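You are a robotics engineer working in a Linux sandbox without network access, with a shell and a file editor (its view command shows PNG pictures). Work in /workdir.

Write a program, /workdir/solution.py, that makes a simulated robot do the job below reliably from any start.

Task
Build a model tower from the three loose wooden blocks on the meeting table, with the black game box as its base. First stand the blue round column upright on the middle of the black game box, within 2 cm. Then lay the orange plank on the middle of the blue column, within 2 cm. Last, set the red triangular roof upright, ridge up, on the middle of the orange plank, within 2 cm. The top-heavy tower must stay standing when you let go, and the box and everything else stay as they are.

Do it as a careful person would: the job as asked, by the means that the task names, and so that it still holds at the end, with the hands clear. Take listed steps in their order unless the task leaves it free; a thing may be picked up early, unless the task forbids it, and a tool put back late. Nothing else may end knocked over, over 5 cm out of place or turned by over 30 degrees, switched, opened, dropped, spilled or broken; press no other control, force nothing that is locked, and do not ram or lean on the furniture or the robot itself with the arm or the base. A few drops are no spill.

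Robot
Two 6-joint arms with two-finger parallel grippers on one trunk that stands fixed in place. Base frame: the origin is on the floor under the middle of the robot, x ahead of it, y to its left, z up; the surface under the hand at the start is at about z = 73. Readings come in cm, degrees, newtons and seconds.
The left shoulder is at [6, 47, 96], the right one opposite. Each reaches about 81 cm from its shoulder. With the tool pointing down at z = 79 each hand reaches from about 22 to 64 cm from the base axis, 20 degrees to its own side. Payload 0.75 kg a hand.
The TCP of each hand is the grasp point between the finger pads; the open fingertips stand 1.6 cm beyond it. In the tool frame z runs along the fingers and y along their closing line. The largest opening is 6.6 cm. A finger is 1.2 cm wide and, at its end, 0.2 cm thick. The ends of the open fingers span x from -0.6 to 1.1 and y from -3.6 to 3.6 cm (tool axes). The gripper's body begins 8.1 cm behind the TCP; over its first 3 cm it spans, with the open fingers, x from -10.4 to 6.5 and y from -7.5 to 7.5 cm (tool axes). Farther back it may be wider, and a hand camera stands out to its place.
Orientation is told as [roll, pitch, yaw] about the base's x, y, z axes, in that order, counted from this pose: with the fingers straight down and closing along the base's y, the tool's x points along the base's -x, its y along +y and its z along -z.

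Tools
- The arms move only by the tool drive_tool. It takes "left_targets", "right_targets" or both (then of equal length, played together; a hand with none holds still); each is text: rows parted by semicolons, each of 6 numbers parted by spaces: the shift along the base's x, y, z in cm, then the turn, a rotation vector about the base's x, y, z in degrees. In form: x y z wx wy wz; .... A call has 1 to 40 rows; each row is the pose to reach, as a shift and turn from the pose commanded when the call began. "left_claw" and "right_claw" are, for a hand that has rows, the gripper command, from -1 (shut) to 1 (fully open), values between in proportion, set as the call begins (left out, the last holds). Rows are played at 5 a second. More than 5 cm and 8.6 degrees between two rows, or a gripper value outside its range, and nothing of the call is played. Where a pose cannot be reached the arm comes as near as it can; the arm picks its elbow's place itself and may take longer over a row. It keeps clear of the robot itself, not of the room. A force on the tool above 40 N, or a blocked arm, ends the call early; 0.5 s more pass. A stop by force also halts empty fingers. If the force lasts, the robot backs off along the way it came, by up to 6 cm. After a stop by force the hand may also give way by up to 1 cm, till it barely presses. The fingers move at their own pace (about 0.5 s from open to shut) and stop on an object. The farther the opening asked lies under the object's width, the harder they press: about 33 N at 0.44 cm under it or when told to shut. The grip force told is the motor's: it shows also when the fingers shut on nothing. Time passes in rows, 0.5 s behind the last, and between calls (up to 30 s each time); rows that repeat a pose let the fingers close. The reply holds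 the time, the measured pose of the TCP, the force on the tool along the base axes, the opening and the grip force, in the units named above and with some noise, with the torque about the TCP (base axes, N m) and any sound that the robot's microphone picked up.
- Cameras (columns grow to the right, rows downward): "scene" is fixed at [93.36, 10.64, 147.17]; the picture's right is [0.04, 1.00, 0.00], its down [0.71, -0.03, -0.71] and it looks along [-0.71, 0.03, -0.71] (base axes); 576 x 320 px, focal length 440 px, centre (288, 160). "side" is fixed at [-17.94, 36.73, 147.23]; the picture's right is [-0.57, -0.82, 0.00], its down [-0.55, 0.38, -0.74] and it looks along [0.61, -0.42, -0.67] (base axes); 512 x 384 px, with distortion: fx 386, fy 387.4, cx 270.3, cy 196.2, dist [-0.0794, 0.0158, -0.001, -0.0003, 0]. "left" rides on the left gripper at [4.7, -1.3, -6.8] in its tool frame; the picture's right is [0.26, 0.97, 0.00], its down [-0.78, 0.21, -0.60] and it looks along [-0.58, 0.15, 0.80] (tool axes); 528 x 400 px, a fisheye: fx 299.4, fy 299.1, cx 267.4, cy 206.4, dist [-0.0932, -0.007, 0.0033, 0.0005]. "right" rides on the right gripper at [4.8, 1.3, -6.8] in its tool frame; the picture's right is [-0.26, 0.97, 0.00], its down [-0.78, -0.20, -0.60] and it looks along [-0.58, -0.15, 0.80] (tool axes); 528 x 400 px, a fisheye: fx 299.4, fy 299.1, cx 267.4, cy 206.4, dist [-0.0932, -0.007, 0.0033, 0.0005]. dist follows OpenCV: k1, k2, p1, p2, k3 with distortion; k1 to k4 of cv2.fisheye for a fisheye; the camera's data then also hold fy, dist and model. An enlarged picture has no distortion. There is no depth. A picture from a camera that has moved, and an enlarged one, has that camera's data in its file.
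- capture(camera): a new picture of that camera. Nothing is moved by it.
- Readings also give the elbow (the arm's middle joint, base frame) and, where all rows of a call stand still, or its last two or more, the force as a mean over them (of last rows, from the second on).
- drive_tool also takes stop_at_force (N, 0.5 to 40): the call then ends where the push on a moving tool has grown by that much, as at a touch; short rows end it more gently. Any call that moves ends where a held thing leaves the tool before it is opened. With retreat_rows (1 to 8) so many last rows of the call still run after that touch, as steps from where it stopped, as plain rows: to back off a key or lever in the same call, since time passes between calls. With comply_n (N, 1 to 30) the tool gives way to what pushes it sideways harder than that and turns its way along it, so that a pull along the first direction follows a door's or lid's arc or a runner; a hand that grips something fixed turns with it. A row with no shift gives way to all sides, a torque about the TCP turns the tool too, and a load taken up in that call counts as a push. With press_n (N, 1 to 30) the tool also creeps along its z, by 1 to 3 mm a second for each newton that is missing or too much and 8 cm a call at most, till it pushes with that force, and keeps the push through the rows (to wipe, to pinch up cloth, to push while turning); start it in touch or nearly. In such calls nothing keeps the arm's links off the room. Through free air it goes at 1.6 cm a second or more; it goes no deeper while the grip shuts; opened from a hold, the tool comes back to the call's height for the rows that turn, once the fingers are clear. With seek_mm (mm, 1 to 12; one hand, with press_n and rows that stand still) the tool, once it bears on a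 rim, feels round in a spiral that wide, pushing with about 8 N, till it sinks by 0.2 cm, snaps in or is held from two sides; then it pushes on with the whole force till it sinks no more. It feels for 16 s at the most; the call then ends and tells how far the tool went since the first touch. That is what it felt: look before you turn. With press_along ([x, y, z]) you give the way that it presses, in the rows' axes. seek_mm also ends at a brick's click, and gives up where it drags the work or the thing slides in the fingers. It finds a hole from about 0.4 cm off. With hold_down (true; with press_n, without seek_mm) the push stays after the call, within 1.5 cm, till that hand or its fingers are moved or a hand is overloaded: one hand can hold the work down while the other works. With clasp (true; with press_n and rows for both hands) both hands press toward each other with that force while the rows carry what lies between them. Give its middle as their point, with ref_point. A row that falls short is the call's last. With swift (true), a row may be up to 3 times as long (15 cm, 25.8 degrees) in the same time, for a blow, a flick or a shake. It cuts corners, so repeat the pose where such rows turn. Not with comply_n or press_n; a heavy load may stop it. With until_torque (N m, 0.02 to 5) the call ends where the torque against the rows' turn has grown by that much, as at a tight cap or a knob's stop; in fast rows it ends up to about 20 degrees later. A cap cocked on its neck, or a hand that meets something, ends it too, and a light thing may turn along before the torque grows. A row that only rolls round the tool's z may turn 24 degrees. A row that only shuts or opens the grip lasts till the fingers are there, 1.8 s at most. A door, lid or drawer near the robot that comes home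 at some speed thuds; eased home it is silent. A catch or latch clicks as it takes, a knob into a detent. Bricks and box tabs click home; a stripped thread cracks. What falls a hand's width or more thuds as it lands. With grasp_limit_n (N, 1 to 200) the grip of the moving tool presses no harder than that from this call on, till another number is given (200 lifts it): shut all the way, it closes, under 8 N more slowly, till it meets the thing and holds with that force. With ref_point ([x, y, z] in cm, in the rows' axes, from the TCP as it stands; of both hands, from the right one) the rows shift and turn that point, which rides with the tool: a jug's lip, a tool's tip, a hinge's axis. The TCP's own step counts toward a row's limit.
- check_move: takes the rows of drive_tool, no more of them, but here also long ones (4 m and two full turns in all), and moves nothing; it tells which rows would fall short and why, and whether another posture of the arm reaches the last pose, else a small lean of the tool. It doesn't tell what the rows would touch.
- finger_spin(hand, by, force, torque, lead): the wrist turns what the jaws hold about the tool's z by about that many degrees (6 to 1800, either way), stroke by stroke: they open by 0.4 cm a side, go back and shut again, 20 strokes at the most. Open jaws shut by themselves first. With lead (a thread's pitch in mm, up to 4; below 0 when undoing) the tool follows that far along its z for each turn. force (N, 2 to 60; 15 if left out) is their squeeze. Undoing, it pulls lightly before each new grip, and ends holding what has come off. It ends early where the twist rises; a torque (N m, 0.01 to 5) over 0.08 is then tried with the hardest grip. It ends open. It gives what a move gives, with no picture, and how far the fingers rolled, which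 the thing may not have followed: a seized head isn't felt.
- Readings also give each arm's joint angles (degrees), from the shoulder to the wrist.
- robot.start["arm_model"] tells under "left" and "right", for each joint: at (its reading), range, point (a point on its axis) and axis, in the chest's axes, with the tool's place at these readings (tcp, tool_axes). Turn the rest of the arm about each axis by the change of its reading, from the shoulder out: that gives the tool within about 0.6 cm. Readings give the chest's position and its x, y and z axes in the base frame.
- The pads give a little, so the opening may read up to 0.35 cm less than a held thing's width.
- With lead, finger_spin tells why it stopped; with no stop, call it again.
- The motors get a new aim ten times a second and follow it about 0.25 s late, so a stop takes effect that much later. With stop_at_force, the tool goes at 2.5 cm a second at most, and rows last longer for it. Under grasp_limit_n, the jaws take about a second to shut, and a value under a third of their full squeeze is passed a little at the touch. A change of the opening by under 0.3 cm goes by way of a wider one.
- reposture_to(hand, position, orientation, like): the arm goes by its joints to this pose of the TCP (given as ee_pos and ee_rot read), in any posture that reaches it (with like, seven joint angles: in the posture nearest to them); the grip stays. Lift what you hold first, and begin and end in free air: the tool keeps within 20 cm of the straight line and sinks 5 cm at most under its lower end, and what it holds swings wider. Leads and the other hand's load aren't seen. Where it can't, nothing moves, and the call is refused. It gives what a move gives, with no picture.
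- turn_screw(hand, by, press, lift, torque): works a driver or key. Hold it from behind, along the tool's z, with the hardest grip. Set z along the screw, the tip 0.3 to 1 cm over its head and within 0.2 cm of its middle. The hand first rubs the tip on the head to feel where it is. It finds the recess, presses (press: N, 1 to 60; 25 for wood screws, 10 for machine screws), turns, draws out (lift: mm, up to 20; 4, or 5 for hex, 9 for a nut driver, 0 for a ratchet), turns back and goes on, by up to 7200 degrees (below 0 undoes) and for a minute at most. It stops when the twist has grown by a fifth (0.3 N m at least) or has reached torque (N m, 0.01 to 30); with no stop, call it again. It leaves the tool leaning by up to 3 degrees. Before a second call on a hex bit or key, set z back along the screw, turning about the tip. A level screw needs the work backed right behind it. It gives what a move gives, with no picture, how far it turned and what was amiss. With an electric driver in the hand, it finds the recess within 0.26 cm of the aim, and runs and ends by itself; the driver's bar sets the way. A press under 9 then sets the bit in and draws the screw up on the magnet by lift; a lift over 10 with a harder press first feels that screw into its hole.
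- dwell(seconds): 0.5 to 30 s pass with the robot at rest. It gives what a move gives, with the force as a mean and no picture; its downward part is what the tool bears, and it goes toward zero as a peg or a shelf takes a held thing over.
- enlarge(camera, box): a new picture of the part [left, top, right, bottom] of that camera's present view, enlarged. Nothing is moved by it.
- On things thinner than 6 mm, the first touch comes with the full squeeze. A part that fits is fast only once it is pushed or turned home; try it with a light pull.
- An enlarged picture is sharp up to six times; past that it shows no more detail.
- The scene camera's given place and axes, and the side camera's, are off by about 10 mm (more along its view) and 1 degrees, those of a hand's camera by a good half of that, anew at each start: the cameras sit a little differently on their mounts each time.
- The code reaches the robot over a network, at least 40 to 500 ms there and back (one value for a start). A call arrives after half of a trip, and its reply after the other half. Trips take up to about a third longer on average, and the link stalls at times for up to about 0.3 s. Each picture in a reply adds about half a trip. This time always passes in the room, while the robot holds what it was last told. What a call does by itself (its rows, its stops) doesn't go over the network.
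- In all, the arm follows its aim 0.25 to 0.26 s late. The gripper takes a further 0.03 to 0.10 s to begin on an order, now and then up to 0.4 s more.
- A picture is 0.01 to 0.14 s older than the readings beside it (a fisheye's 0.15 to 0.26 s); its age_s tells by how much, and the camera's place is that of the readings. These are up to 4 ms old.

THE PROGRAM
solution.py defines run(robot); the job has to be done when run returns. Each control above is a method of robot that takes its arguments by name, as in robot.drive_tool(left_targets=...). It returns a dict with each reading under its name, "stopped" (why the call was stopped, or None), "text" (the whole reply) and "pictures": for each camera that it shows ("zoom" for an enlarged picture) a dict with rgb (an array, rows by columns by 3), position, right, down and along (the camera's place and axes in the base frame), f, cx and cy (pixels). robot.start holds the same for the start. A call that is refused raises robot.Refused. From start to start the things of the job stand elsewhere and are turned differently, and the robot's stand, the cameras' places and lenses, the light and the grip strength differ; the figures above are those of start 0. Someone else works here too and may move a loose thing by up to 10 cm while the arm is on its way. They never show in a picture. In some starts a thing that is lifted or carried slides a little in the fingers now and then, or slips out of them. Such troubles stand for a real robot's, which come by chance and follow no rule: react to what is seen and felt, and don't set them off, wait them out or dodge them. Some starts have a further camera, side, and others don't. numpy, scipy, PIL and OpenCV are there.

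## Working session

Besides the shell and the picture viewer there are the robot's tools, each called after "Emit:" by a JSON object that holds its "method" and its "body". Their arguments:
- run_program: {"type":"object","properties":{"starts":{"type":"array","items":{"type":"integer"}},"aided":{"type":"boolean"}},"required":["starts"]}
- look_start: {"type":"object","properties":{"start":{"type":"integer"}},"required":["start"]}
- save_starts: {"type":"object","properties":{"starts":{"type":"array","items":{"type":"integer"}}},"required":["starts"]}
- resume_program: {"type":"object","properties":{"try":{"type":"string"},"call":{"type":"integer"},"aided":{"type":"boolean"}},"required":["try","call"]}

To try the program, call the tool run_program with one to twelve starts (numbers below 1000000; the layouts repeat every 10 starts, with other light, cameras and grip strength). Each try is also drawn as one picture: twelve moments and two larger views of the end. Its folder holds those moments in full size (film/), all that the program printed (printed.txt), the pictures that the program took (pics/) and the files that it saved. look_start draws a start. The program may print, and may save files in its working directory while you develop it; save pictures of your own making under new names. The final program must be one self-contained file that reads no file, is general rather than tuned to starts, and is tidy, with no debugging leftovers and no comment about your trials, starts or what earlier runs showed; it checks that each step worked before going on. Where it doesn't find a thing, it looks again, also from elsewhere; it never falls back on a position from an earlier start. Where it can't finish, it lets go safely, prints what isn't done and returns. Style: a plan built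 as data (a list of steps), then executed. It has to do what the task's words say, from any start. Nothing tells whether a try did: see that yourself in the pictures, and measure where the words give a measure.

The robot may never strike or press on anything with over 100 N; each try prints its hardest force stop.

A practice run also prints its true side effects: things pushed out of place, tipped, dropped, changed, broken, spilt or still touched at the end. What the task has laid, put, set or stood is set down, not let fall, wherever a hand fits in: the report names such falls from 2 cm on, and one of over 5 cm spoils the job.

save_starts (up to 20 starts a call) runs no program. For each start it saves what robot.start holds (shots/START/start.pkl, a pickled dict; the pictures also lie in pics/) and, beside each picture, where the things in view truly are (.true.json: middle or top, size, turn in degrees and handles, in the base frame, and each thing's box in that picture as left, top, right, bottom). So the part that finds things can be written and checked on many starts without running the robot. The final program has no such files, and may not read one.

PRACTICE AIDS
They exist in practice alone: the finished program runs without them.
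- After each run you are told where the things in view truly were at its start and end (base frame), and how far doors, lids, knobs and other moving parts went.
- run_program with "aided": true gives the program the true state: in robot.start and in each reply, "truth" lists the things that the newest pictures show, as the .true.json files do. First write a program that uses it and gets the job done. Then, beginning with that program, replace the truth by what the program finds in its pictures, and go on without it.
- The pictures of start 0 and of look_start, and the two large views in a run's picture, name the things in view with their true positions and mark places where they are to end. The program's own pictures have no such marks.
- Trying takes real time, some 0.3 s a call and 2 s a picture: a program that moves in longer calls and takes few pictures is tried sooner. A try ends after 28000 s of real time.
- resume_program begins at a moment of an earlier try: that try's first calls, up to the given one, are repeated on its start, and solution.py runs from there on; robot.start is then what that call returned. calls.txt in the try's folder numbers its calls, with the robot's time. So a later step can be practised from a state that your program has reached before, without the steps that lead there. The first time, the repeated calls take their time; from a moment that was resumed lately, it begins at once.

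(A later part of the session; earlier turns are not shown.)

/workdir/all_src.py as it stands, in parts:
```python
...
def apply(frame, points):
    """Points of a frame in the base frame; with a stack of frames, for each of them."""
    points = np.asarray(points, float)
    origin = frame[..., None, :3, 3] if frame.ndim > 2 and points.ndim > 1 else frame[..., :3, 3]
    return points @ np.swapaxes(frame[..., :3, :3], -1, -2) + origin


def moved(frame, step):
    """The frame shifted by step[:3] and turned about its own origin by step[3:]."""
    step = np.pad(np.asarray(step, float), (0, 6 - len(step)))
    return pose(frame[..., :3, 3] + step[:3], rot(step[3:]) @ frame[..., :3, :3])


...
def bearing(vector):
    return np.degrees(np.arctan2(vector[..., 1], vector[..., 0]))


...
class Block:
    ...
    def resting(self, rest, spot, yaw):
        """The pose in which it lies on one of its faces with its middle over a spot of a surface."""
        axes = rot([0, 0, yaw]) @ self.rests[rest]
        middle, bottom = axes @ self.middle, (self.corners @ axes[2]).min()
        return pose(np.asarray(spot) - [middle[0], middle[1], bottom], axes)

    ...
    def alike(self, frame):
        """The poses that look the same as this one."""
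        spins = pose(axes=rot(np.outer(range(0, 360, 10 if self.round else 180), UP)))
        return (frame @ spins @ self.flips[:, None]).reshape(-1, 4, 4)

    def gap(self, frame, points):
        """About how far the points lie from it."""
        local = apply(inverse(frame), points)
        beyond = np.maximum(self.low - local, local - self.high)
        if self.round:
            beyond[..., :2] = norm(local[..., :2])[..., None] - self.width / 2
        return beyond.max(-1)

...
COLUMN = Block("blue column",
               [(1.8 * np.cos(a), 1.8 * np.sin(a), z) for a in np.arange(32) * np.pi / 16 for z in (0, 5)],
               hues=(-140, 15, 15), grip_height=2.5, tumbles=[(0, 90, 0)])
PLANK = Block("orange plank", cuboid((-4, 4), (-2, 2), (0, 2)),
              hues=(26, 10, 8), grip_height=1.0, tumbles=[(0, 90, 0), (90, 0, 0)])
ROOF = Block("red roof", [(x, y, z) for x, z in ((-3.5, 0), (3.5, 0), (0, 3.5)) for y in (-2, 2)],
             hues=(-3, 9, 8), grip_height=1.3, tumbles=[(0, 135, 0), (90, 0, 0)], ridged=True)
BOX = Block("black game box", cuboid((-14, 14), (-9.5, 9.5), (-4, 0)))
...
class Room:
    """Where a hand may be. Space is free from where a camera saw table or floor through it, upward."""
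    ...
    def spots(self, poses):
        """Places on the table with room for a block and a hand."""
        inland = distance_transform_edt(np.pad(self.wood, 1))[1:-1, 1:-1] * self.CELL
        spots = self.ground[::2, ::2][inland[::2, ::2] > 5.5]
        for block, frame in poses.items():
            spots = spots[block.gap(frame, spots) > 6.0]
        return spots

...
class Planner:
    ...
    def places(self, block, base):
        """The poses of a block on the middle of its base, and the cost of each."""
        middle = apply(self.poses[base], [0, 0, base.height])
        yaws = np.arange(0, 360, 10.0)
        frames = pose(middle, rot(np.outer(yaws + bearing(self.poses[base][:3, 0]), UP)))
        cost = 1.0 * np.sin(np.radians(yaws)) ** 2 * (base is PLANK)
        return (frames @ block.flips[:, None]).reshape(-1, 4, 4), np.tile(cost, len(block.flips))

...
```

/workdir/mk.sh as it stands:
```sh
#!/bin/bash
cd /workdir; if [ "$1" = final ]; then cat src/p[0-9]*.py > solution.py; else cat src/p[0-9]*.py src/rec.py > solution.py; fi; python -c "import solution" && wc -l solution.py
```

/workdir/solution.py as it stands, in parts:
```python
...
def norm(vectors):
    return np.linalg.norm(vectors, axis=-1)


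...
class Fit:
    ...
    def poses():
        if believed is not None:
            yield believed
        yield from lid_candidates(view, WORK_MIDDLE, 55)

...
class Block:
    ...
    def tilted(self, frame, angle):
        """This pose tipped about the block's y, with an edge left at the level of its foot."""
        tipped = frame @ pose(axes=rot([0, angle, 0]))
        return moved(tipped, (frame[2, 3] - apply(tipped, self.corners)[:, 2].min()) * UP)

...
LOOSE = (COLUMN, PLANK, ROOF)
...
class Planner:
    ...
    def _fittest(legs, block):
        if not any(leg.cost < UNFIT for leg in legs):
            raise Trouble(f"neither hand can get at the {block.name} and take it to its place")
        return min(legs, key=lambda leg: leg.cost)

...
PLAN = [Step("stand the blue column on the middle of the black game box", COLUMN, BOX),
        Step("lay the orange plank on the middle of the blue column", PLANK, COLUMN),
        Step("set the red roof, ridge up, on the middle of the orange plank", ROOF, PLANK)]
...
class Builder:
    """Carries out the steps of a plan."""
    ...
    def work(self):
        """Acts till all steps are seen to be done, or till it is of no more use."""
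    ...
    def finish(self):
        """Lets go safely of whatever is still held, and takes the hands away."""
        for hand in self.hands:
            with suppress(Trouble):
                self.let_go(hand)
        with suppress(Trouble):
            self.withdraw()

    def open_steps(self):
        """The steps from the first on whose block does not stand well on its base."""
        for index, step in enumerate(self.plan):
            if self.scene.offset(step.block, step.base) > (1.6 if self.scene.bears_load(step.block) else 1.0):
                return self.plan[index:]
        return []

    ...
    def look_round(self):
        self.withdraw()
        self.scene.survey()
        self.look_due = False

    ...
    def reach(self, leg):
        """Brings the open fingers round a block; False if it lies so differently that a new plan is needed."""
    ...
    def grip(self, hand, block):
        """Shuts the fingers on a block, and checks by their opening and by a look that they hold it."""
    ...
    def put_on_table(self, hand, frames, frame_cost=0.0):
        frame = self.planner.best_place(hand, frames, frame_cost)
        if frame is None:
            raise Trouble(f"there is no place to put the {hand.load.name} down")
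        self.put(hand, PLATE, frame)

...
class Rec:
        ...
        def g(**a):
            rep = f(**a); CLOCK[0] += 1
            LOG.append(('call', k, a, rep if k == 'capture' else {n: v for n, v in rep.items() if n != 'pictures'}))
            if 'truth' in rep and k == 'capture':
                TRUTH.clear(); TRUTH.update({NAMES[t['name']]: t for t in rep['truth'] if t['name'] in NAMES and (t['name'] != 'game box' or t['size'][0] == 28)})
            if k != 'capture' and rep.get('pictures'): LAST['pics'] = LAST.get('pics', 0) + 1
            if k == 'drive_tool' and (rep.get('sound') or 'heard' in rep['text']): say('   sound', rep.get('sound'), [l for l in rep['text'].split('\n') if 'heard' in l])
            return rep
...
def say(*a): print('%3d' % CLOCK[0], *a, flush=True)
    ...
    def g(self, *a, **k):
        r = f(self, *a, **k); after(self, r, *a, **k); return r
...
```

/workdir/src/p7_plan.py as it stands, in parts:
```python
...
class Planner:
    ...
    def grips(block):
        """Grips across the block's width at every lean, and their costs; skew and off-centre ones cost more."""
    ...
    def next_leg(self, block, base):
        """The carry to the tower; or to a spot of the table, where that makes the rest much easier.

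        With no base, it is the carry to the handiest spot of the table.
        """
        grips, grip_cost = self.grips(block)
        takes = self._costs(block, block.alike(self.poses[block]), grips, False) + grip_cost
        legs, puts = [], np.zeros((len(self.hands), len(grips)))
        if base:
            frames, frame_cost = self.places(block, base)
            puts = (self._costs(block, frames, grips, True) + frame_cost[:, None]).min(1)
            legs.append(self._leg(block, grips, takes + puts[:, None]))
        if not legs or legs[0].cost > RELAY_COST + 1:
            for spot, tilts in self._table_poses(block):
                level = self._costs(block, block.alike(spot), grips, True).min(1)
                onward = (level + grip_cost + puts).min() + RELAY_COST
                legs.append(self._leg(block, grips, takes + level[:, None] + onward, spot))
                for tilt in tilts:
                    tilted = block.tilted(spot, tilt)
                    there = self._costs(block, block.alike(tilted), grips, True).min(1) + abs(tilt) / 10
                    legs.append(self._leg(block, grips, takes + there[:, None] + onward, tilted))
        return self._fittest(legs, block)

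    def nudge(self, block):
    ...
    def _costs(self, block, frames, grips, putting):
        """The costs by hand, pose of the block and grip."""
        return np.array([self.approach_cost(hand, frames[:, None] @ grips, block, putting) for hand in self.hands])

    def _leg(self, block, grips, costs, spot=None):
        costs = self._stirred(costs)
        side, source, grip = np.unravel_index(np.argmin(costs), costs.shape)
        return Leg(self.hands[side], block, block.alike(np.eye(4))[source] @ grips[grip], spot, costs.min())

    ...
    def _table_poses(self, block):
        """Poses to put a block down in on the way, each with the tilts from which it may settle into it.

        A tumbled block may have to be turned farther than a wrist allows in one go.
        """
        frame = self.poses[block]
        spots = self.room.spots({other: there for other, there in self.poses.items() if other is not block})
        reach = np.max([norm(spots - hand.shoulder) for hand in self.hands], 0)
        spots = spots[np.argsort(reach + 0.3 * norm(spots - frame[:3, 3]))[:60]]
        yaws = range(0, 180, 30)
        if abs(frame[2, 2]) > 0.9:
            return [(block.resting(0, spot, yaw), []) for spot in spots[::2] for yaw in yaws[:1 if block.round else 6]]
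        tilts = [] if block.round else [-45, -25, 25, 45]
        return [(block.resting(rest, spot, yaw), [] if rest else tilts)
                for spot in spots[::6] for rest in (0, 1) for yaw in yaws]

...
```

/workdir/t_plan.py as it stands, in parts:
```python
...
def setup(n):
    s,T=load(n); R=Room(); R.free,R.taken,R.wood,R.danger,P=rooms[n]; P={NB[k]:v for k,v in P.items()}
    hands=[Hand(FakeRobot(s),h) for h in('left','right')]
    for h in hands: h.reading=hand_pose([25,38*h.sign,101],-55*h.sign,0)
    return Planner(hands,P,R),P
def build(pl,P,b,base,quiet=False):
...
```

```bash
cd /workdir && cat > t_tumble.py <<'E'
from t_plan import *
rng=np.random.default_rng(int(sys.argv[1]))
steps=((COLUMN,BOX),(PLANK,COLUMN),(ROOF,PLANK))
for n in map(int,sys.argv[1:]):
    for i,(b,base) in enumerate(steps):
        for rest in range(len(b.rests)):
            pl,P=setup(n)
            for b2,base2 in steps[:i]: P[b2]=pl.places(b2,base2)[0][rng.integers(36)]
            for _ in range(100):
                spot=P[b][:3,3]+np.r_[rng.uniform(-4,4,2),0]
                f=b.resting(rest,spot,rng.uniform(0,360))
                if all(o.gap(g,apply(f,b.corners)).min()>.5 for o,g in P.items() if o is not b): break
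            P[b]=f; y=bearing(f[:3,1])-90
            print(n,b.name[-6:],rest,spot[:2].round(),round(y),'boxgap %.1f'%BOX.gap(P[BOX],apply(f,b.corners)).min(),build(pl,P,b,base,True),flush=True)
E
export OMP_NUM_THREADS=1; (python t_tumble.py 0 1 2 3 4 > a.txt 2>&1 &  python t_tumble.py 5 6 7 8 9 > b.txt 2>&1; wait); cat a.txt b.txt | sort -k2,4 -s
```

```text
4  plank 0 [ 67. -22.] -69 boxgap 13.0 ['TROUBLE neither hand can get']
8  plank 0 [ 66. -18.] -51 boxgap 7.1 ['r 11.9 t6']
7  plank 0 [41. 36.] -223 boxgap 18.5 ['l 1.8 t0']
9  plank 0 [49. 16.] 2 boxgap 5.1 ['l 2.2 t1']
1  plank 0 [51. 18.] -40 boxgap 3.7 ['l 6.5 relay tilt 0 t7', 'r 1.2 t0']
0  plank 0 [52. 18.] -23 boxgap 5.3 ['l 1.2 t1']
2  plank 0 [56. 17.] -201 boxgap 11.2 ['l 6.5 relay tilt 0 t6', 'r 0.9 t0']
5  plank 0 [58. 21.] -56 boxgap 15.3 ['l 7.1 t3']
3  plank 0 [63. 22.] -187 boxgap 11.2 ['l 1.4 t0']
6  plank 0 [66. 16.] -245 boxgap 11.0 ['l 7.1 t3']
4  plank 1 [ 67. -24.] -211 boxgap 13.8 ['r 3.3 t1']
8  plank 1 [ 64. -15.] -267 boxgap 6.2 ['TROUBLE neither hand can get']
7  plank 1 [44. 35.] -21 boxgap 18.7 ['l 7.3 relay tilt 90 t9', 'l 1.5 t0']
9  plank 1 [44. 12.] 77 boxgap 2.7 ['r 3.7 t1']
1  plank 1 [52. 19.] -244 boxgap 6.5 ['l 2.6 t0']
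0  plank 1 [53. 14.] -51 boxgap 3.6 ['l 3.3 t1']
5  plank 1 [54. 18.] -116 boxgap 10.2 ['l 7.4 relay tilt 90 t3', 'l 1.6 t1']
2  plank 1 [58. 13.] -207 boxgap 12.1 ['l 5.2 t8']
3  plank 1 [62. 22.] -264 boxgap 12.9 ['l 16.5 relay tilt 90 t8', 'l 1.4 t0']
6  plank 1 [64. 18.] 85 boxgap 10.7 ['TROUBLE neither hand can get']
4  plank 2 [ 68. -18.] -227 boxgap 13.3 ['TROUBLE neither hand can get']
8  plank 2 [ 67. -14.] 38 boxgap 8.0 ['nudge 2.1', 'r 3.5 t1']
7  plank 2 [44. 36.] 55 boxgap 19.0 ['nudge 0.1', 'l 1.5 t0']
9  plank 2 [44. 13.] -144 boxgap 3.4 ['nudge 0.1', 'l 4.8 t1']
0  plank 2 [52. 15.] -49 boxgap 4.9 ['nudge 0.0', 'l 0.9 t1']
1  plank 2 [54. 17.] -219 boxgap 1.8 ['nudge 0.0', 'l 6.6 relay tilt 0 t7', 'r 1.2 t0']
5  plank 2 [55. 16.] -43 boxgap 10.3 ['nudge 0.0', 'l 0.8 t1']
2  plank 2 [59. 17.] -194 boxgap 14.0 ['nudge 0.1', 'l 6.7 relay tilt 0 t6', 'r 0.9 t1']
3  plank 2 [60. 19.] -25 boxgap 9.1 ['nudge 0.3', 'l 1.8 t0']
6  plank 2 [60. 21.] 31 boxgap 7.6 ['nudge 0.3', 'l 3.2 t0']
3 column 0 [40. 37.] -7 boxgap 14.7 ['l 0.8 t0']
9 column 0 [42. 25.] -74 boxgap 11.5 ['l 1.1 t0']
0 column 0 [44. 21.] 15 boxgap 3.4 ['l 0.1 t0']
5 column 0 [44. 25.] -174 boxgap 6.9 ['l 0.0 t0']
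1 column 0 [45.  9.] -220 boxgap 4.4 ['r 1.8 t0']
4 column 0 [47.  5.] 87 boxgap 8.2 ['r 1.0 t0']
6 column 0 [49. 24.] -246 boxgap 9.5 ['l 1.7 t0']
8 column 0 [49.  4.] -4 boxgap 3.6 ['r 1.8 t0']
7 column 0 [52. 30.] -111 boxgap 12.3 ['l 0.3 t0']
2 column 0 [55.  2.] 19 boxgap 1.9 ['r 3.7 t0']
9 column 1 [38. 27.] -95 boxgap 14.4 ['l 2.2 t0']
0 column 1 [39. 26.] -31 boxgap 4.1 ['l 6.4 relay tilt 90 t5', 'l 2.3 t0']
1 column 1 [41.  9.] -171 boxgap 6.4 ['l 2.9 t0']
8 column 1 [43.  8.] 57 boxgap 4.5 ['l 5.2 t5']
5 column 1 [46. 24.] 84 boxgap 6.1 ['l 9.0 relay tilt 90 t2', 'l 2.3 t0']
3 column 1 [47. 32.] -10 boxgap 12.9 ['l 6.9 relay tilt 90 t5', 'l 2.5 t0']
6 column 1 [47. 24.] -199 boxgap 8.3 ['l 7.4 relay tilt 90 t3', 'l 2.5 t0']
4 column 1 [49.  4.] 45 boxgap 6.5 ['r 5.7 t3']
2 column 1 [50.  8.] -229 boxgap 2.2 ['l 8.5 relay tilt 90 t5', 'r 3.2 t0']
7 column 1 [52. 32.] -73 boxgap 13.6 ['l 4.4 t0']
0 d roof 0 [ 24. -13.] 10 boxgap 10.5 ['r 2.6 t0']
1 d roof 0 [ 23. -13.] 30 boxgap 8.1 ['r 2.6 t0']
2 d roof 0 [ 29. -16.] -77 boxgap 4.9 ['r 1.3 t0']
3 d roof 0 [27. -9.] 10 boxgap 7.3 ['r 2.1 t0']
4 d roof 0 [ 25. -17.] 52 boxgap 3.5 ['r 4.5 t0']
5 d roof 0 [ 26. -15.] 82 boxgap 6.6 ['r 5.6 t2']
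6 d roof 0 [ 28. -15.] -216 boxgap 13.1 ['r 1.3 t0']
7 d roof 0 [24. -3.] -161 boxgap 11.2 ['l 1.4 t0']
8 d roof 0 [ 21. -22.] 21 boxgap 8.1 ['r 3.3 t0']
9 d roof 0 [ 30. -32.] -210 boxgap 8.5 ['r 0.7 t0']
0 d roof 1 [ 27. -11.] -138 boxgap 7.6 ['TROUBLE neither hand can get']
1 d roof 1 [ 28. -16.] -44 boxgap 9.0 ['r 13.2 relay tilt 45 t4', 'r 1.6 t0']
2 d roof 1 [ 31. -14.] -24 boxgap 3.5 ['TROUBLE neither hand can get']
3 d roof 1 [ 28. -14.] -57 boxgap 10.8 ['r 12.8 relay tilt 45 t4', 'r 1.7 t0']
4 d roof 1 [ 27. -24.] -64 boxgap 2.6 ['TROUBLE neither hand can get']
5 d roof 1 [ 28. -22.] -105 boxgap 9.7 ['TROUBLE neither hand can get']
6 d roof 1 [ 30. -20.] -93 boxgap 14.5 ['TROUBLE neither hand can get']
7 d roof 1 [25. -4.] -215 boxgap 10.5 ['TROUBLE neither hand can get']
8 d roof 1 [ 20. -23.] -26 boxgap 10.5 ['r 14.7 relay tilt 45 t3', 'r 0.9 t0']
9 d roof 1 [ 33. -28.] -225 boxgap 3.5 ['TROUBLE neither hand can get']
0 d roof 2 [29. -8.] -113 boxgap 3.7 ['nudge 0.0', 'l 2.3 t0']
1 d roof 2 [ 24. -17.] -198 boxgap 12.0 ['nudge 0.1', 'r 1.4 t0']
2 d roof 2 [ 31. -13.] -12 boxgap 1.9 ['nudge 0.3', 'r 1.1 t0']
3 d roof 2 [ 24. -11.] -12 boxgap 11.8 ['nudge 0.2', 'r 1.7 t0']
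4 d roof 2 [ 26. -24.] -229 boxgap 3.9 ['nudge 0.4', 'r 2.1 t0']
5 d roof 2 [ 25. -18.] 73 boxgap 11.6 ['nudge 1.9', 'TROUBLE neither hand can get']
6 d roof 2 [ 31. -19.] 80 boxgap 14.6 ['nudge 0.0', 'r 3.0 t0']
7 d roof 2 [20. -2.] -23 boxgap 14.2 ['nudge 2.2', 'r 3.0 t0']
8 d roof 2 [ 22. -22.] -120 boxgap 8.7 ['TROUBLE neither hand can get']
9 d roof 2 [ 30. -29.] 83 boxgap 6.5 ['nudge 0.1', 'r 1.7 t0']
```

```bash
cd /workdir && python - <<'E'
def sub(f,a,b):
    s=open(f).read(); assert s.count(a)==1,(f,a,s.count(a)); open(f,'w').write(s.replace(a,b))
P='src/p7_plan.py'
sub(P,'''                    legs.append(self._leg(block, grips, takes + there[:, None] + onward, tilted))
''','''                    legs.append(self._leg(block, grips, takes + there[:, None] + onward, tilted))
                    puts = np.minimum(puts, there + onward)
''')
sub(P,"[-45, -25, 25, 45]","[-60, -40, 40, 60]")
sub(P,"for spot in spots[::6] for rest in (0, 1) for yaw in yaws]","for rest in (0, 1) for spot in spots[::6] for yaw in (range(0, 360, 45) if rest else yaws)]")
E
cat > t_map.py <<'E'
from t_plan import *
steps=((COLUMN,BOX),(PLANK,COLUMN),(ROOF,PLANK))
for n in map(int,sys.argv[1:]):
    for i,(b,base) in enumerate(steps):
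        pl,P=setup(n)
        for b2,base2 in steps[:i]: P[b2]=pl.places(b2,base2)[0][0]
        f0=P[b]; grips,gc=pl.grips(b); rows=[]
        for dx in range(9,-10,-3):
            row=''
            for dy in range(9,-10,-3):
                f=moved(f0,[dx,dy,0]); P[b]=f
                ij=np.round((f[:2,3]-Room.LOW[:2])/Room.CELL).astype(int)
                if np.hypot(dx,dy)>10.9: row+='    '
                elif any(o.gap(g,apply(f,b.corners)).min()<1 for o,g in P.items() if o is not b): row+='   #'
                else:
                    c=(pl._costs(b,b.alike(f),grips,False)+gc).min(); row+=('   X' if c>=100 else '%4.0f'%c)
                    if not pl.room.wood[tuple(ij)]: row=row[:-4]+'?'+row[-3:]
            rows.append('%3.0f'%(f0[0,3]+dx)+row)
        if i==0: out=rows
        else: out=[a+' |'+r for a,r in zip(out,rows)]
    print(n); print('\n'.join(out),flush=True)
E
export OMP_NUM_THREADS=1; (python t_map.py 0 1 2 3 4 > a.txt 2>&1 &  python t_map.py 5 6 7 8 9 > b.txt 2>&1; wait); cat a.txt b.txt
```

```text
0
 51       0   0   #   #   #     | 59       1   2   4   6   8     | 34       #   0   0   0   0    
 48   0   0   0   0   #   #   # | 56   1   1   1   2   4   6   # | 31   #   #   0   0   0   0   0
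 45   0   0   0   0   0   #   # | 53   1   1?  1?  1   2   #   # | 28   #   1   1?  0   0   0   0
 42   0   0   0?  0   0   #   # | 50   1   1   1?  1   #   #   # | 25   2   2   2?  2?  2   1?  1
 39   0   0   0   0   #   #   # | 47   1   1   1   #   #   #   # | 22   3   3   3?  3   4?  3?  3
 36   0   0   0   0   0   #   # | 44   1?  1   1   #   #   #   # | 19   7   7   6   6   6?  6?  6
 33       0   0   0   0   0     | 41       1   #   #   #   #     | 16       X?  X?  X?  X?  X    
1
 53       #   #   #   #   #     | 62       3   4   6   7   #     | 35       #   #   0   0   0    
 50   #   #   0   #   #   #   # | 59   1   1   3   4   #   #   # | 32   0   0   0   0   0   0   0
 47   #   0   0   0   #   #   # | 56   1   1   1?  2   #   #   # | 29   0   0   0?  0   0   0   0
 44   0   0   0?  0   0   #   # | 53   1   1   1?  1   2   #   # | 26   1   1   1?  1?  1   1?  1
 41   0   0   0   0   0   0   # | 50   1   1   1   1   1   2   # | 23   3   3   3?  4   4?  4?  3
 38   0   0   0   0   0   0   0 | 47   1   1   1   1   1   1   2 | 20   6   6   6   6?  6?  6?  6
 35       0   0   0   0   0     | 44       1   1   1   1   1     | 17       X   X?  X?  X?  X    
2
 61       1   1   2   4  46     | 64       5   7   8   X   X     | 38       #   #   #   #   0    
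 58   #   #   0   1   2   3   # | 61   3   4   5   6   8   X   X | 35   #   #   #   #   0   0   0
 55   #   #   #   0   3   #   # | 58   1   2?  4?  5   7  10   X | 32   #   #   #   0   0   0   0
 52   #   #   #?  2   #   #   # | 55   1   1   2?  4?  6   8?  X | 29   1   #?  0?  0   0   0   0
 49   #   #   0   #   #   #   # | 52   1   1   1   2   4   6   # | 26   1   1   1   1   1   1?  1
 46   0   0   #   #   #   #   # | 49   1   1   1   1   2   #   # | 23   3   3   4   4   4   4?  3
 43       0   0   #   #   #     | 46       1   1   1   1   #     | 20       6   6   6   6?  6    
3
 53       8   2   0   0   0     | 68       6   7   8   X   X     | 34       #   0   0   0   0    
 50? 10   4   0   0   0   0   0 | 65   4   5   5   6   8   X   X | 31   #   0   0   0   0   0   0
 47?  5   1   0   0   0   0   0 | 62   2   3   4   5   8   X   # | 28   1   1   0   0   0   0   0
 44   2   0   0?  0   0   0   0 | 59   1   1   2?  5   6   8   # | 25   1   2?  2?  2   2   1   1
 41?  0   0   0   0   0   0   0 | 56   1   1   1?  2?  4   #   # | 22   4   4   4?  4   4   4?  4
 38?  0?  0?  0   0   0   0   0 | 53   1   1   1   1   #   #   # | 19   7   7   7   7   7?  7?  7
 35    ?  0?  0?  0   0   0     | 50       1   1   1   #   #     | 16       X   X   X?  X?  X    
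4
 55       0   0   0   0   1     | 76       X   X   8   6   5     | 33       #   #   #   #   #    
 52   0   0   0   0   0   0   1 | 73   X   8   5   4   3   3   2 | 30   #   #   #   #   #   #   #
 49   0   0   0   0   0   0   # | 70   6   5   3?  3   2   2   2 | 27   1   1   1?  1   1   1   1
 46?  0   0   0?  0   0   0   0 | 67   4   3   2?  1   1   1   1 | 24   1   1   1?  2?  2   2   1
 43?  0   0   0   0   0   0   0 | 64   3   2   1?  1   1   1   1 | 21   2   2   2?  2?  2   2   2
 40?  0   0   0   0   0   0   0 | 61   4   2   2   1   1   1   1 | 18   3   3   3   3   3   3   3
 37    ?  0   0   0   0   0     | 58       2   1   1   1   1     | 15       X   X   X   X?  X    
5
 51       0   0   0   #   #     | 63       5   5   6   7   9     | 34       #   0   0   0   0    
 48   0   0   0   0   0   #   0 | 60   3   2   4   5   6   7  11 | 31   #   0   0   0   0   0   0
 45   0   0   0   0   0   0   # | 57   2   1?  2?  3   5   7   9 | 28   1   1   1   0   0   0   0
 42   0   0   0?  0   0   #   # | 54   1   1   1?  1?  3   5   7 | 25   3   2?  2?  2   2   1   1
 39   0   0   0   0   #   #   # | 51   1   1   1   1   1   2   # | 22   5   5   4?  4   4   4?  4
 36   0   0   #   #   #   #   # | 48   1   1   1   1   1   #   # | 19   7   6   6   6   7?  7?  7
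 33       0   0   #   #   #     | 45       1   1   1   #   #     | 16       X   X   X?  X?  X    
6
 59       0   0   0   #   #     | 73      19   X   X   X   X     | 38       0   0   0   0   0    
 56   0   0   0   0   0   0   1 | 70  15  10   9  10   X   X   X | 35   1   0   0   0   0   0   0
 53   0   0   0   0   0   0   # | 67   8   7   6   7  10   X   X | 32   3   1   0?  0   0   0   0
 50   0   0   0?  0   0   0   # | 64   4   4?  5?  6   8   X   X | 29   7   3   1?  0?  0   0?  0
 47   0   0   0   0   0   0   # | 61   2   2?  3?  6?  8  10   X | 26   9   7   4   1   1?  1?  1
 44?  0?  0   0   0   0   0   0 | 58   1   1   2   3   6   #   # | 23? 11   9   7   4?  3?  3?  3
 41    ?  0?  0   0   0   0     | 55       1   1   1   #   #     | 20    ? 12?  8?  6?  6?  6    
7
 60    ? 12   6   1   0   0     | 51       5   2?  1?  1   1     | 30       1   0   0   0   0    
 57? 12? 10   2   0   0   0   0 | 48?  5   3   1   1   1   1   1 | 27   1   1   1   1   1   1   1
 54? 12   6   1   0   0   0   0 | 45   3   1   1?  1   1   1   1 | 24   2   2   2   2   2   2   2
 51? 10   2   0?  0   0   0   0 | 42   3   2   1?  1?  1   1   1 | 21   5   5?  5?  4   4   5   5
 48   4   1   #   #   0   0   0 | 39?  3   2   2   1   1   1   1 | 18?  8?  8?  8?  8   8   8   8
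 45   1   #   #   #   #   0   0 | 36?  4?  3?  3   2   1   1   1 | 15?  X?  X?  X?  X   X   X?  X
 42       #   #   #   #   #     | 33    ?  4?  3?  3?  2   1     | 12    ?  X?  X?  X?  X?  X    
8
 54       0   0   0   1   #     | 76       X   X   X?  X   X     | 31       #   #   #   #   #    
 51   0   0   0   0   1   #   # | 73   X   X   X   X   9   5   4 | 28   0   0   0   #   #   #   3
 48   0   0   0   0   1   #   # | 70   X   X  48?  6   4   3   3 | 25   1   1   1?  1   1   2   2
 45   0   0   0?  0?  0   #   # | 67   X   X   8?  6   3   2   2 | 22   1   1   1?  2   2   2   2
 42   0   0   0   0   #   #   # | 64   X   X?  7?  5   4   3   2 | 19   2   2   2?  2   2   2   2
 39   0   0   0   0   #   #   # | 61   #   #   #   3   2   2   1 | 16   X   X   X?  X?  X?  X?  X
 36       0   0   0   0   0     | 58       #   #   #   #   #     | 13    ?  X?  X?  X?  X?  X    
9
 48    ? 10   4   0   0   #     | 57       2   3   4   6   9     | 40       #   #   0   0   0    
 45? 10   4   1   0   0   0   # | 54   3   2   1   2   5   7   # | 37   #   #   #   0   0   0   0
 42   5   1   0   0   0   0   0 | 51   1   1   1   1   2   #   # | 34   #   #   0   0   0   0?  0
 39   3   1   0?  0   0   0   0 | 48   1   1?  1?  1   #   #   # | 31   #   0?  0?  0   0   0?  0
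 36?  1?  0   0   0   0   0   0 | 45   1   1   1   1   #   #   # | 28   1   1   0?  0   1?  1?  1
 33?  1?  0?  0?  0   0   0   0 | 42   1   1   1   1   1   #   # | 25   2   2   2   2?  1?  1?  1
 30    ?  0?  0?  0?  0?  0     | 39       1   1   1   1   1     | 22       6   6   6?  4?  4    
```

```bash
cd /workdir && export OMP_NUM_THREADS=1; sed -i 's/for rest in range(len(b.rests)):/for rest in ([1] if b is ROOF else [1] if n%3==0 else []):/' t_tumble.py; (python t_tumble.py 0 1 2 3 4 0 1 2 > a.txt 2>&1 &  python t_tumble.py 5 6 7 8 9 5 6 7 > b.txt 2>&1; wait); cat a.txt b.txt | sort -k2,4 -s
```

```text
9  plank 1 [48. 14.] 73 boxgap 5.0 ['l 5.5 relay tilt 90 t5', 'l 1.3 t1']
0  plank 1 [53. 21.] -142 boxgap 9.8 ['l 2.1 t0']
0  plank 1 [53. 21.] -231 boxgap 9.5 ['l 3.0 t1']
6  plank 1 [60. 22.] -125 boxgap 10.5 ['TROUBLE neither hand can get']
3  plank 1 [61. 20.] -138 boxgap 10.9 ['l 3.5 t0']
6  plank 1 [62. 14.] -24 boxgap 6.7 ['l 3.1 t0']
9 column 1 [35. 27.] 0 boxgap 17.2 ['l 6.9 relay tilt 90 t3', 'r 2.2 t0']
3 column 1 [43. 31.] 45 boxgap 9.6 ['l 2.6 t0']
0 column 1 [44. 21.] 15 boxgap 2.1 ['l 3.5 t0']
0 column 1 [44. 24.] -248 boxgap 4.5 ['l 3.6 t0']
6 column 1 [47. 21.] -213 boxgap 6.7 ['l 7.2 relay tilt 90 t2', 'l 2.6 t0']
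6 column 1 [49. 24.] -177 boxgap 8.4 ['l 4.5 t0']
0 d roof 1 [26. -9.] -66 boxgap 7.0 ['r 14.4 relay tilt 40 t2', 'r 1.5 t0']
1 d roof 1 [ 29. -18.] -97 boxgap 8.0 ['r 16.9 relay tilt 60 t3', 'r 1.3 t0']
2 d roof 1 [ 32. -16.] -252 boxgap 3.6 ['r 12.3 relay tilt 60 t3', 'r 1.0 t0']
3 d roof 1 [29. -6.] -113 boxgap 4.0 ['r 17.6 relay tilt 135 t4', 'r 12.9 relay tilt 60 t3', 'r 1.6 t0']
4 d roof 1 [ 25. -21.] 49 boxgap 4.1 ['r 18.0 relay tilt 60 t2', 'r 3.4 t0']
0 d roof 1 [ 24. -11.] -238 boxgap 11.0 ['r 20.9 relay tilt 135 t3', 'r 12.5 relay tilt 60 t2', 'r 1.0 t0']
1 d roof 1 [ 29. -16.] -136 boxgap 7.2 ['r 17.4 relay tilt 135 t3', 'r 13.2 relay tilt 60 t4', 'r 1.7 t0']
2 d roof 1 [ 31. -14.] 86 boxgap 2.4 ['r 14.2 relay tilt 60 t3', 'r 2.4 t0']
5 d roof 1 [ 27. -18.] -257 boxgap 8.9 ['r 18.9 relay tilt 135 t2', 'r 12.5 relay tilt 60 t2', 'r 1.2 t0']
6 d roof 1 [ 29. -15.] -37 boxgap 13.1 ['r 12.4 relay tilt 60 t2', 'r 1.0 t0']
7 d roof 1 [24. -6.] -115 boxgap 11.6 ['TROUBLE neither hand can get']
8 d roof 1 [ 20. -18.] -46 boxgap 11.2 ['TROUBLE neither hand can get']
9 d roof 1 [ 33. -33.] 54 boxgap 7.1 ['r 14.3 relay tilt 60 t3', 'r 1.0 t0']
5 d roof 1 [ 25. -15.] 85 boxgap 9.7 ['TROUBLE neither hand can get']
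6 d roof 1 [ 32. -19.] -18 boxgap 13.0 ['r 12.2 relay tilt 60 t3', 'r 0.9 t0']
7 d roof 1 [25. -2.] 86 boxgap 11.4 ['TROUBLE neither hand can get']
```

```bash
cd /workdir && cat > src/mess.py <<'E'


# ================================================================ practice: tumble the blocks first
def lay(b, block, tilt=None, model=None):
    pl = b.planner; grips, gc = pl.grips(block)
    keep = np.array([abs(g[1, 1]) > .99 for g in grips]); grips, gc = grips[keep], gc[keep]
    takes = pl._costs(block, block.alike(b.poses[block]), grips, False) + gc
    spots = pl.room.spots({o: f for o, f in b.poses.items() if o is not block})
    spots = spots[np.argsort(norm(spots - b.poses[block][:3, 3]) + norm(spots - [40, 0, 73]))[:16:2]]
    legs = []
    for s in spots:
        for yaw in range(0, 360, 45):
            f = block.tilted(block.resting(0, s, yaw), tilt)
            legs.append(pl._leg(block, grips, takes + pl._costs(block, block.alike(f), grips, True).min(1)[:, None], f))
    leg = pl._fittest(legs, block); say('LAY', block.name, leg.cost)
    if b.reach(leg):
        b.grip(leg.hand, block); b.put_on_table(leg.hand, block.alike(leg.spot)); return True

def mess(robot):
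    b = Builder(robot, PLAN)
    for block in (ROOF, PLANK, COLUMN):
        for _ in range(3):
            try:
                if lay(b, block, 90): break
            except Trouble as t:
                say('mess trouble', t); b.finish(); b.look_round()
    b.look_round()
    say('=========== MESS DONE')
    b.scene.decoys = {block: [] for block in LOOSE}
    b.work(); b.finish(); print(b.open_steps())
_run = mess
E
./mk.sh && cat src/mess.py >> solution.py && python -c "import solution"
```

```text
1748 solution.py
```

Emit:
{"method": "run_program", "body": {"starts": [10,15], "aided": true}}

```text
start 10: the program ran to its end; ended at 555 s after 330 calls; force stops 0; side effects: game was pushed out of place; picture: runs/009_start10/film.png
truly, at the start (base frame, cm): toy column middle [42.4, 24.5, 75.5], turned 152.0 degrees; game box middle [44.4, 1.1, 75.0], turned 140.0 degrees; toy plank middle [49.8, 18.2, 74.0], turned -135.0 degrees; toy roof middle [26.0, -12.6, 74.7], turned -135.0 degrees; torn carton front flap middle [54.8, 61.5, 96.6], turned to 100.0 degrees (shut 0.0, open 130.0); bag of wetsuits middle [72.7, 52.0, 91.3], turned -118.0 degrees; torn carton middle [72.7, 52.0, 83.0], turned -118.0 degrees; swim fin middle [84.8, 38.9, 108.4], turned -52.0 degrees
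truly, at the end (base frame, cm): toy column middle [44.4, 1.1, 79.5], turned 12.0 degrees; game box middle [44.4, 1.1, 75.0], turned 139.0 degrees; toy plank middle [44.4, 1.0, 83.0], turned -103.0 degrees; toy roof middle [44.2, 1.1, 85.7], turned 78.0 degrees; torn carton front flap middle [54.8, 61.5, 96.6], turned to 100.0 degrees (shut 0.0, open 130.0)
truly, parts that move: torn carton front flap turns from 0 (shut) to 130 (open) degrees: 100 at the start, 100 to 100 on the way, 100 at the end
(0.91), np.float64(0.91)] w 3.91 mid [0.21 0.01 1.02] err [-0.   -0.14  0.06] tilt 1.9/3
313      eased, miss [-0.01 -0.04  0.02 -0.37  0.02 -0.22]
315    look r lid 221/225 221/225 219/224. roll -4.7 off [-0.1 -0.4 -0.7] [-3.2 -0.1 -0.3] sd 0.20 load [np.float64(0.74), np.float64(0.76), np.float64(0.76), np.float64(0.81), np.float64(0.79), np.float64(0.66), np.float64(0.76), np.float64(0.77), np.float64(0.77), np.float64(0.76), np.float64(0.76), np.float64(0.77), np.float64(0.8), np.float64(0.78), np.float64(0.81), np.float64(0.58), np.float64(0.81), np.float64(0.59), np.float64(0.81), np.float64(0.64), np.float64(0.8), np.float64(0.63), np.float64(0.81), np.float64(0.45), np.float64(0.76), np.float64(0.75), np.float64(0.78), np.float64(0.64), np.float64(0.8), np.float64(0.74), np.float64(0.8), np.float64(0.62), np.float64(0.81), np.float64(0.8), np.float64(0.82), np.float64(0.77), np.float64(0.77), np.float64(0.8), np.float64(0.64), np.float64(0.75), np.float64(0.77), np.float64(0.75), np.float64(0.47), np.float64(0.78), np.float64(0.81), np.float64(0.76), np.float64(0.8), np.float64(0.52), np.float64(0.81), np.float64(0.78), np.float64(0.83), np.float64(0.45), np.float64(0.81), np.float64(0.79), np.float64(0.31), np.float64(0.41), np.float64(0.78), np.float64(0.73), np.float64(0.46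), np.float64(0.64), np.float64(0.81), np.float64(0.81), np.float64(0.56), np.float64(0.63), np.float64(0.82), np.float64(0.66), np.float64(0.55), np.float64(0.62), np.float64(0.39), np.float64(0.64), np.float64(0.67), np.float64(0.47), np.float64(0.78), np.float64(0.51), np.float64(0.61), np.float64(0.45)] w 3.91 mid [ 0.17 -0.    1.15] err [-0.02 -0.04 -0.12] tilt 3.3/1
316      eased, miss [ 0.08 -0.04  0.76  0.6  -0.63  0.15]
318    look r lid 202/213 202/213 203/214. roll -5.0 off [-0.2 -0.4 -0.7] [-3.   0.3 -0.2] sd 0.16 load [np.float64(0.74), np.float64(0.86)] w 3.90 mid [0.25 0.04 0.93] err [ 0.04 -0.05  0.11] tilt 1.4/0
319    touch_down True gap -0.03 moved [ 0.01  0.01 -0.01  0.07 -0.13 -0.06]
323    look r lid 284/285 284/285 284/285. roll -4.5 off [-0.1 -0.5 -0.6] [-3.3 -0.4 -0.5] sd 0.25 
323      inspect red roof True credit 0.93 shown 1.00 pinch [2.45 0.04 8.4 ] err [-0.07 -0.04  0.05] tilt 0.0/0
323   PUT [0.1, 0.11, 0.17]
323   route r worst 0.6 top 101
330 survey {'me box': ([44.4, 0.7, 77.0], 139, 0), 'column': ([44.3, 0.7, 77.0], 59, 0), ' plank': ([44.3, 0.6, 82.0], -103, 0), 'd roof': ([44.2, 0.6, 84.0], -102, 0)} cpu 172
[]
330 cpu 172 extra pics None

start 15: the program ran to its end; ended at 426 s after 348 calls; force stops 0; side effects: none; picture: runs/009_start15/film.png
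truly, at the start (base frame, cm): toy column middle [42.2, 23.0, 75.5], turned 50.0 degrees; game box middle [36.2, 6.5, 75.0], turned 127.0 degrees; toy plank middle [55.2, 18.5, 74.0], turned -135.0 degrees; toy roof middle [25.7, -17.3, 74.7], turned -135.0 degrees; torn carton front flap middle [51.2, 58.0, 96.6], turned to 100.0 degrees (shut 0.0, open 130.0); bag of wetsuits middle [69.2, 48.5, 91.3], turned -118.0 degrees; torn carton middle [69.2, 48.5, 83.0], turned -118.0 degrees; swim fin middle [81.3, 35.3, 108.4], turned -52.0 degrees
truly, at the end (base frame, cm): toy column middle [36.3, 6.5, 79.5], turned -30.0 degrees; game box middle [36.2, 6.5, 75.0], turned 127.0 degrees; toy plank middle [36.3, 6.4, 83.0], turned 47.0 degrees; toy roof middle [36.5, 6.2, 85.7], turned 47.0 degrees; torn carton front flap middle [51.2, 58.0, 96.6], turned to 100.0 degrees (shut 0.0, open 130.0)
truly, parts that move: torn carton front flap turns from 0 (shut) to 130 (open) degrees: 100 at the start, 100 to 100 on the way, 100 at the end
.53] err [-0.17 -0.06  0.05] tilt 0.0/0
308      eased, miss [ 0.01 -0.03 -0.05 -0.21 -0.01 -0.1 ]
310    look r lid  roll 2.9 off [ 0.2  0.3 -0.1] [ 1.9  0.9 -0.8] sd 0.56 
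310      inspect red roof True credit 0.93 shown 1.00 pinch [ 0.02 -0.11  4.3 ] err [-0.25 -0.01  0.05] tilt 0.0/0
313      eased, miss [-0.03 -0.03 -0.03 -0.34  0.34  0.25]
315    look r lid  roll 2.8 off [ 0.2  0.3 -0.1] [ 1.8  1.  -0.8] sd 0.55 
315      inspect red roof True credit 0.93 shown 1.00 pinch [0.03 0.02 1.33] err [-0.25 -0.01  0.05] tilt 0.0/0
316    shut 3.89
318    look r lid  roll 2.9 off [ 0.2  0.3 -0.1] [ 1.8  0.8 -0.7] sd 0.51 load [np.float64(0.98), np.float64(0.99)] w 3.89 mid [ 0.31 -0.01  1.22] err [-0.2   0.05  0.08] tilt 0.9/0
318   place [36.5  6.7 85.3] yaw -132 lean -21 d 54.7 q [  -5.   53. -163.]
318   vantage [-6.46  1.81  0.  ]
318   route r worst 0.8 top 89
322    look r lid 167/178 167/178 167/177. roll 4.1 off [-0.1  0.2 -0.1] [1.1 1.6 0.6] sd 0.34 load [np.float64(0.45), np.float64(0.98)] w 3.89 mid [-0.18 -0.01  2.25] err [-0.2   0.16 -0.03] tilt 2.2/3
322      inspect orange plank True credit 0.68 shown 1.00 pinch [ 3.1  -6.    9.18] err [-0.11  0.03 -0.  ] tilt 0.0/0
322   route r worst 1.5 top 91
325    look r lid 190/190 190/190 190/190. roll 3.9 off [-0.   0.2  0. ] [1.5 1.5 0.8] sd 0.34 load [np.float64(0.99), np.float64(1.0)] w 3.89 mid [-0.22 -0.02  2.35] err [-0.15 -0.02 -0.11] tilt 1.8/3
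330      eased, miss [-0.02 -0.04  0.04 -0.02 -0.06  0.09]
332    look r lid 205/205 205/205 205/205. roll 4.3 off [0.  0.2 0.1] [1.5 1.4 0.8] sd 0.24 load [np.float64(0.83), np.float64(0.88)] w 3.89 mid [-0.25 -0.02  2.37] err [-0.07 -0.02 -0.16] tilt 1.4/1
333      eased, miss [-0.12  0.26  0.54  0.56 -0.27  0.17]
335    look r lid 204/207 204/207 203/207. roll 4.4 off [0.1 0.2 0. ] [1.4 1.4 0.8] sd 0.20 load [np.float64(0.83), np.float64(1.0)] w 3.89 mid [-0.18 -0.03  2.27] err [-0.09 -0.04 -0.02] tilt 0.8/0
336    touch_down True gap 0.07 moved [ 0.01  0.02 -0.02  0.22 -0.06  0.03]
340    look r lid 287/288 287/288 288/289. roll 3.9 off [-0.1  0.2  0.1] [1.4 1.7 0.7] sd 0.28 
340      inspect red roof True credit 0.89 shown 1.00 pinch [ 1.69  0.07 10.46] err [-0.05  0.02  0.05] tilt 0.0/0
340   PUT [0.1, 0.12, 0.27]
340   route r worst 1.8 top 101
348 survey {'me box': ([36.4, 6.8, 77.0], 128, 0), 'column': ([36.4, 6.8, 77.0], 38, 0), ' plank': ([36.5, 6.7, 82.0], -132, 0), 'd roof': ([36.6, 6.5, 84.0], -132, 0)} cpu 80
[]
348 cpu 80 extra pics None
```

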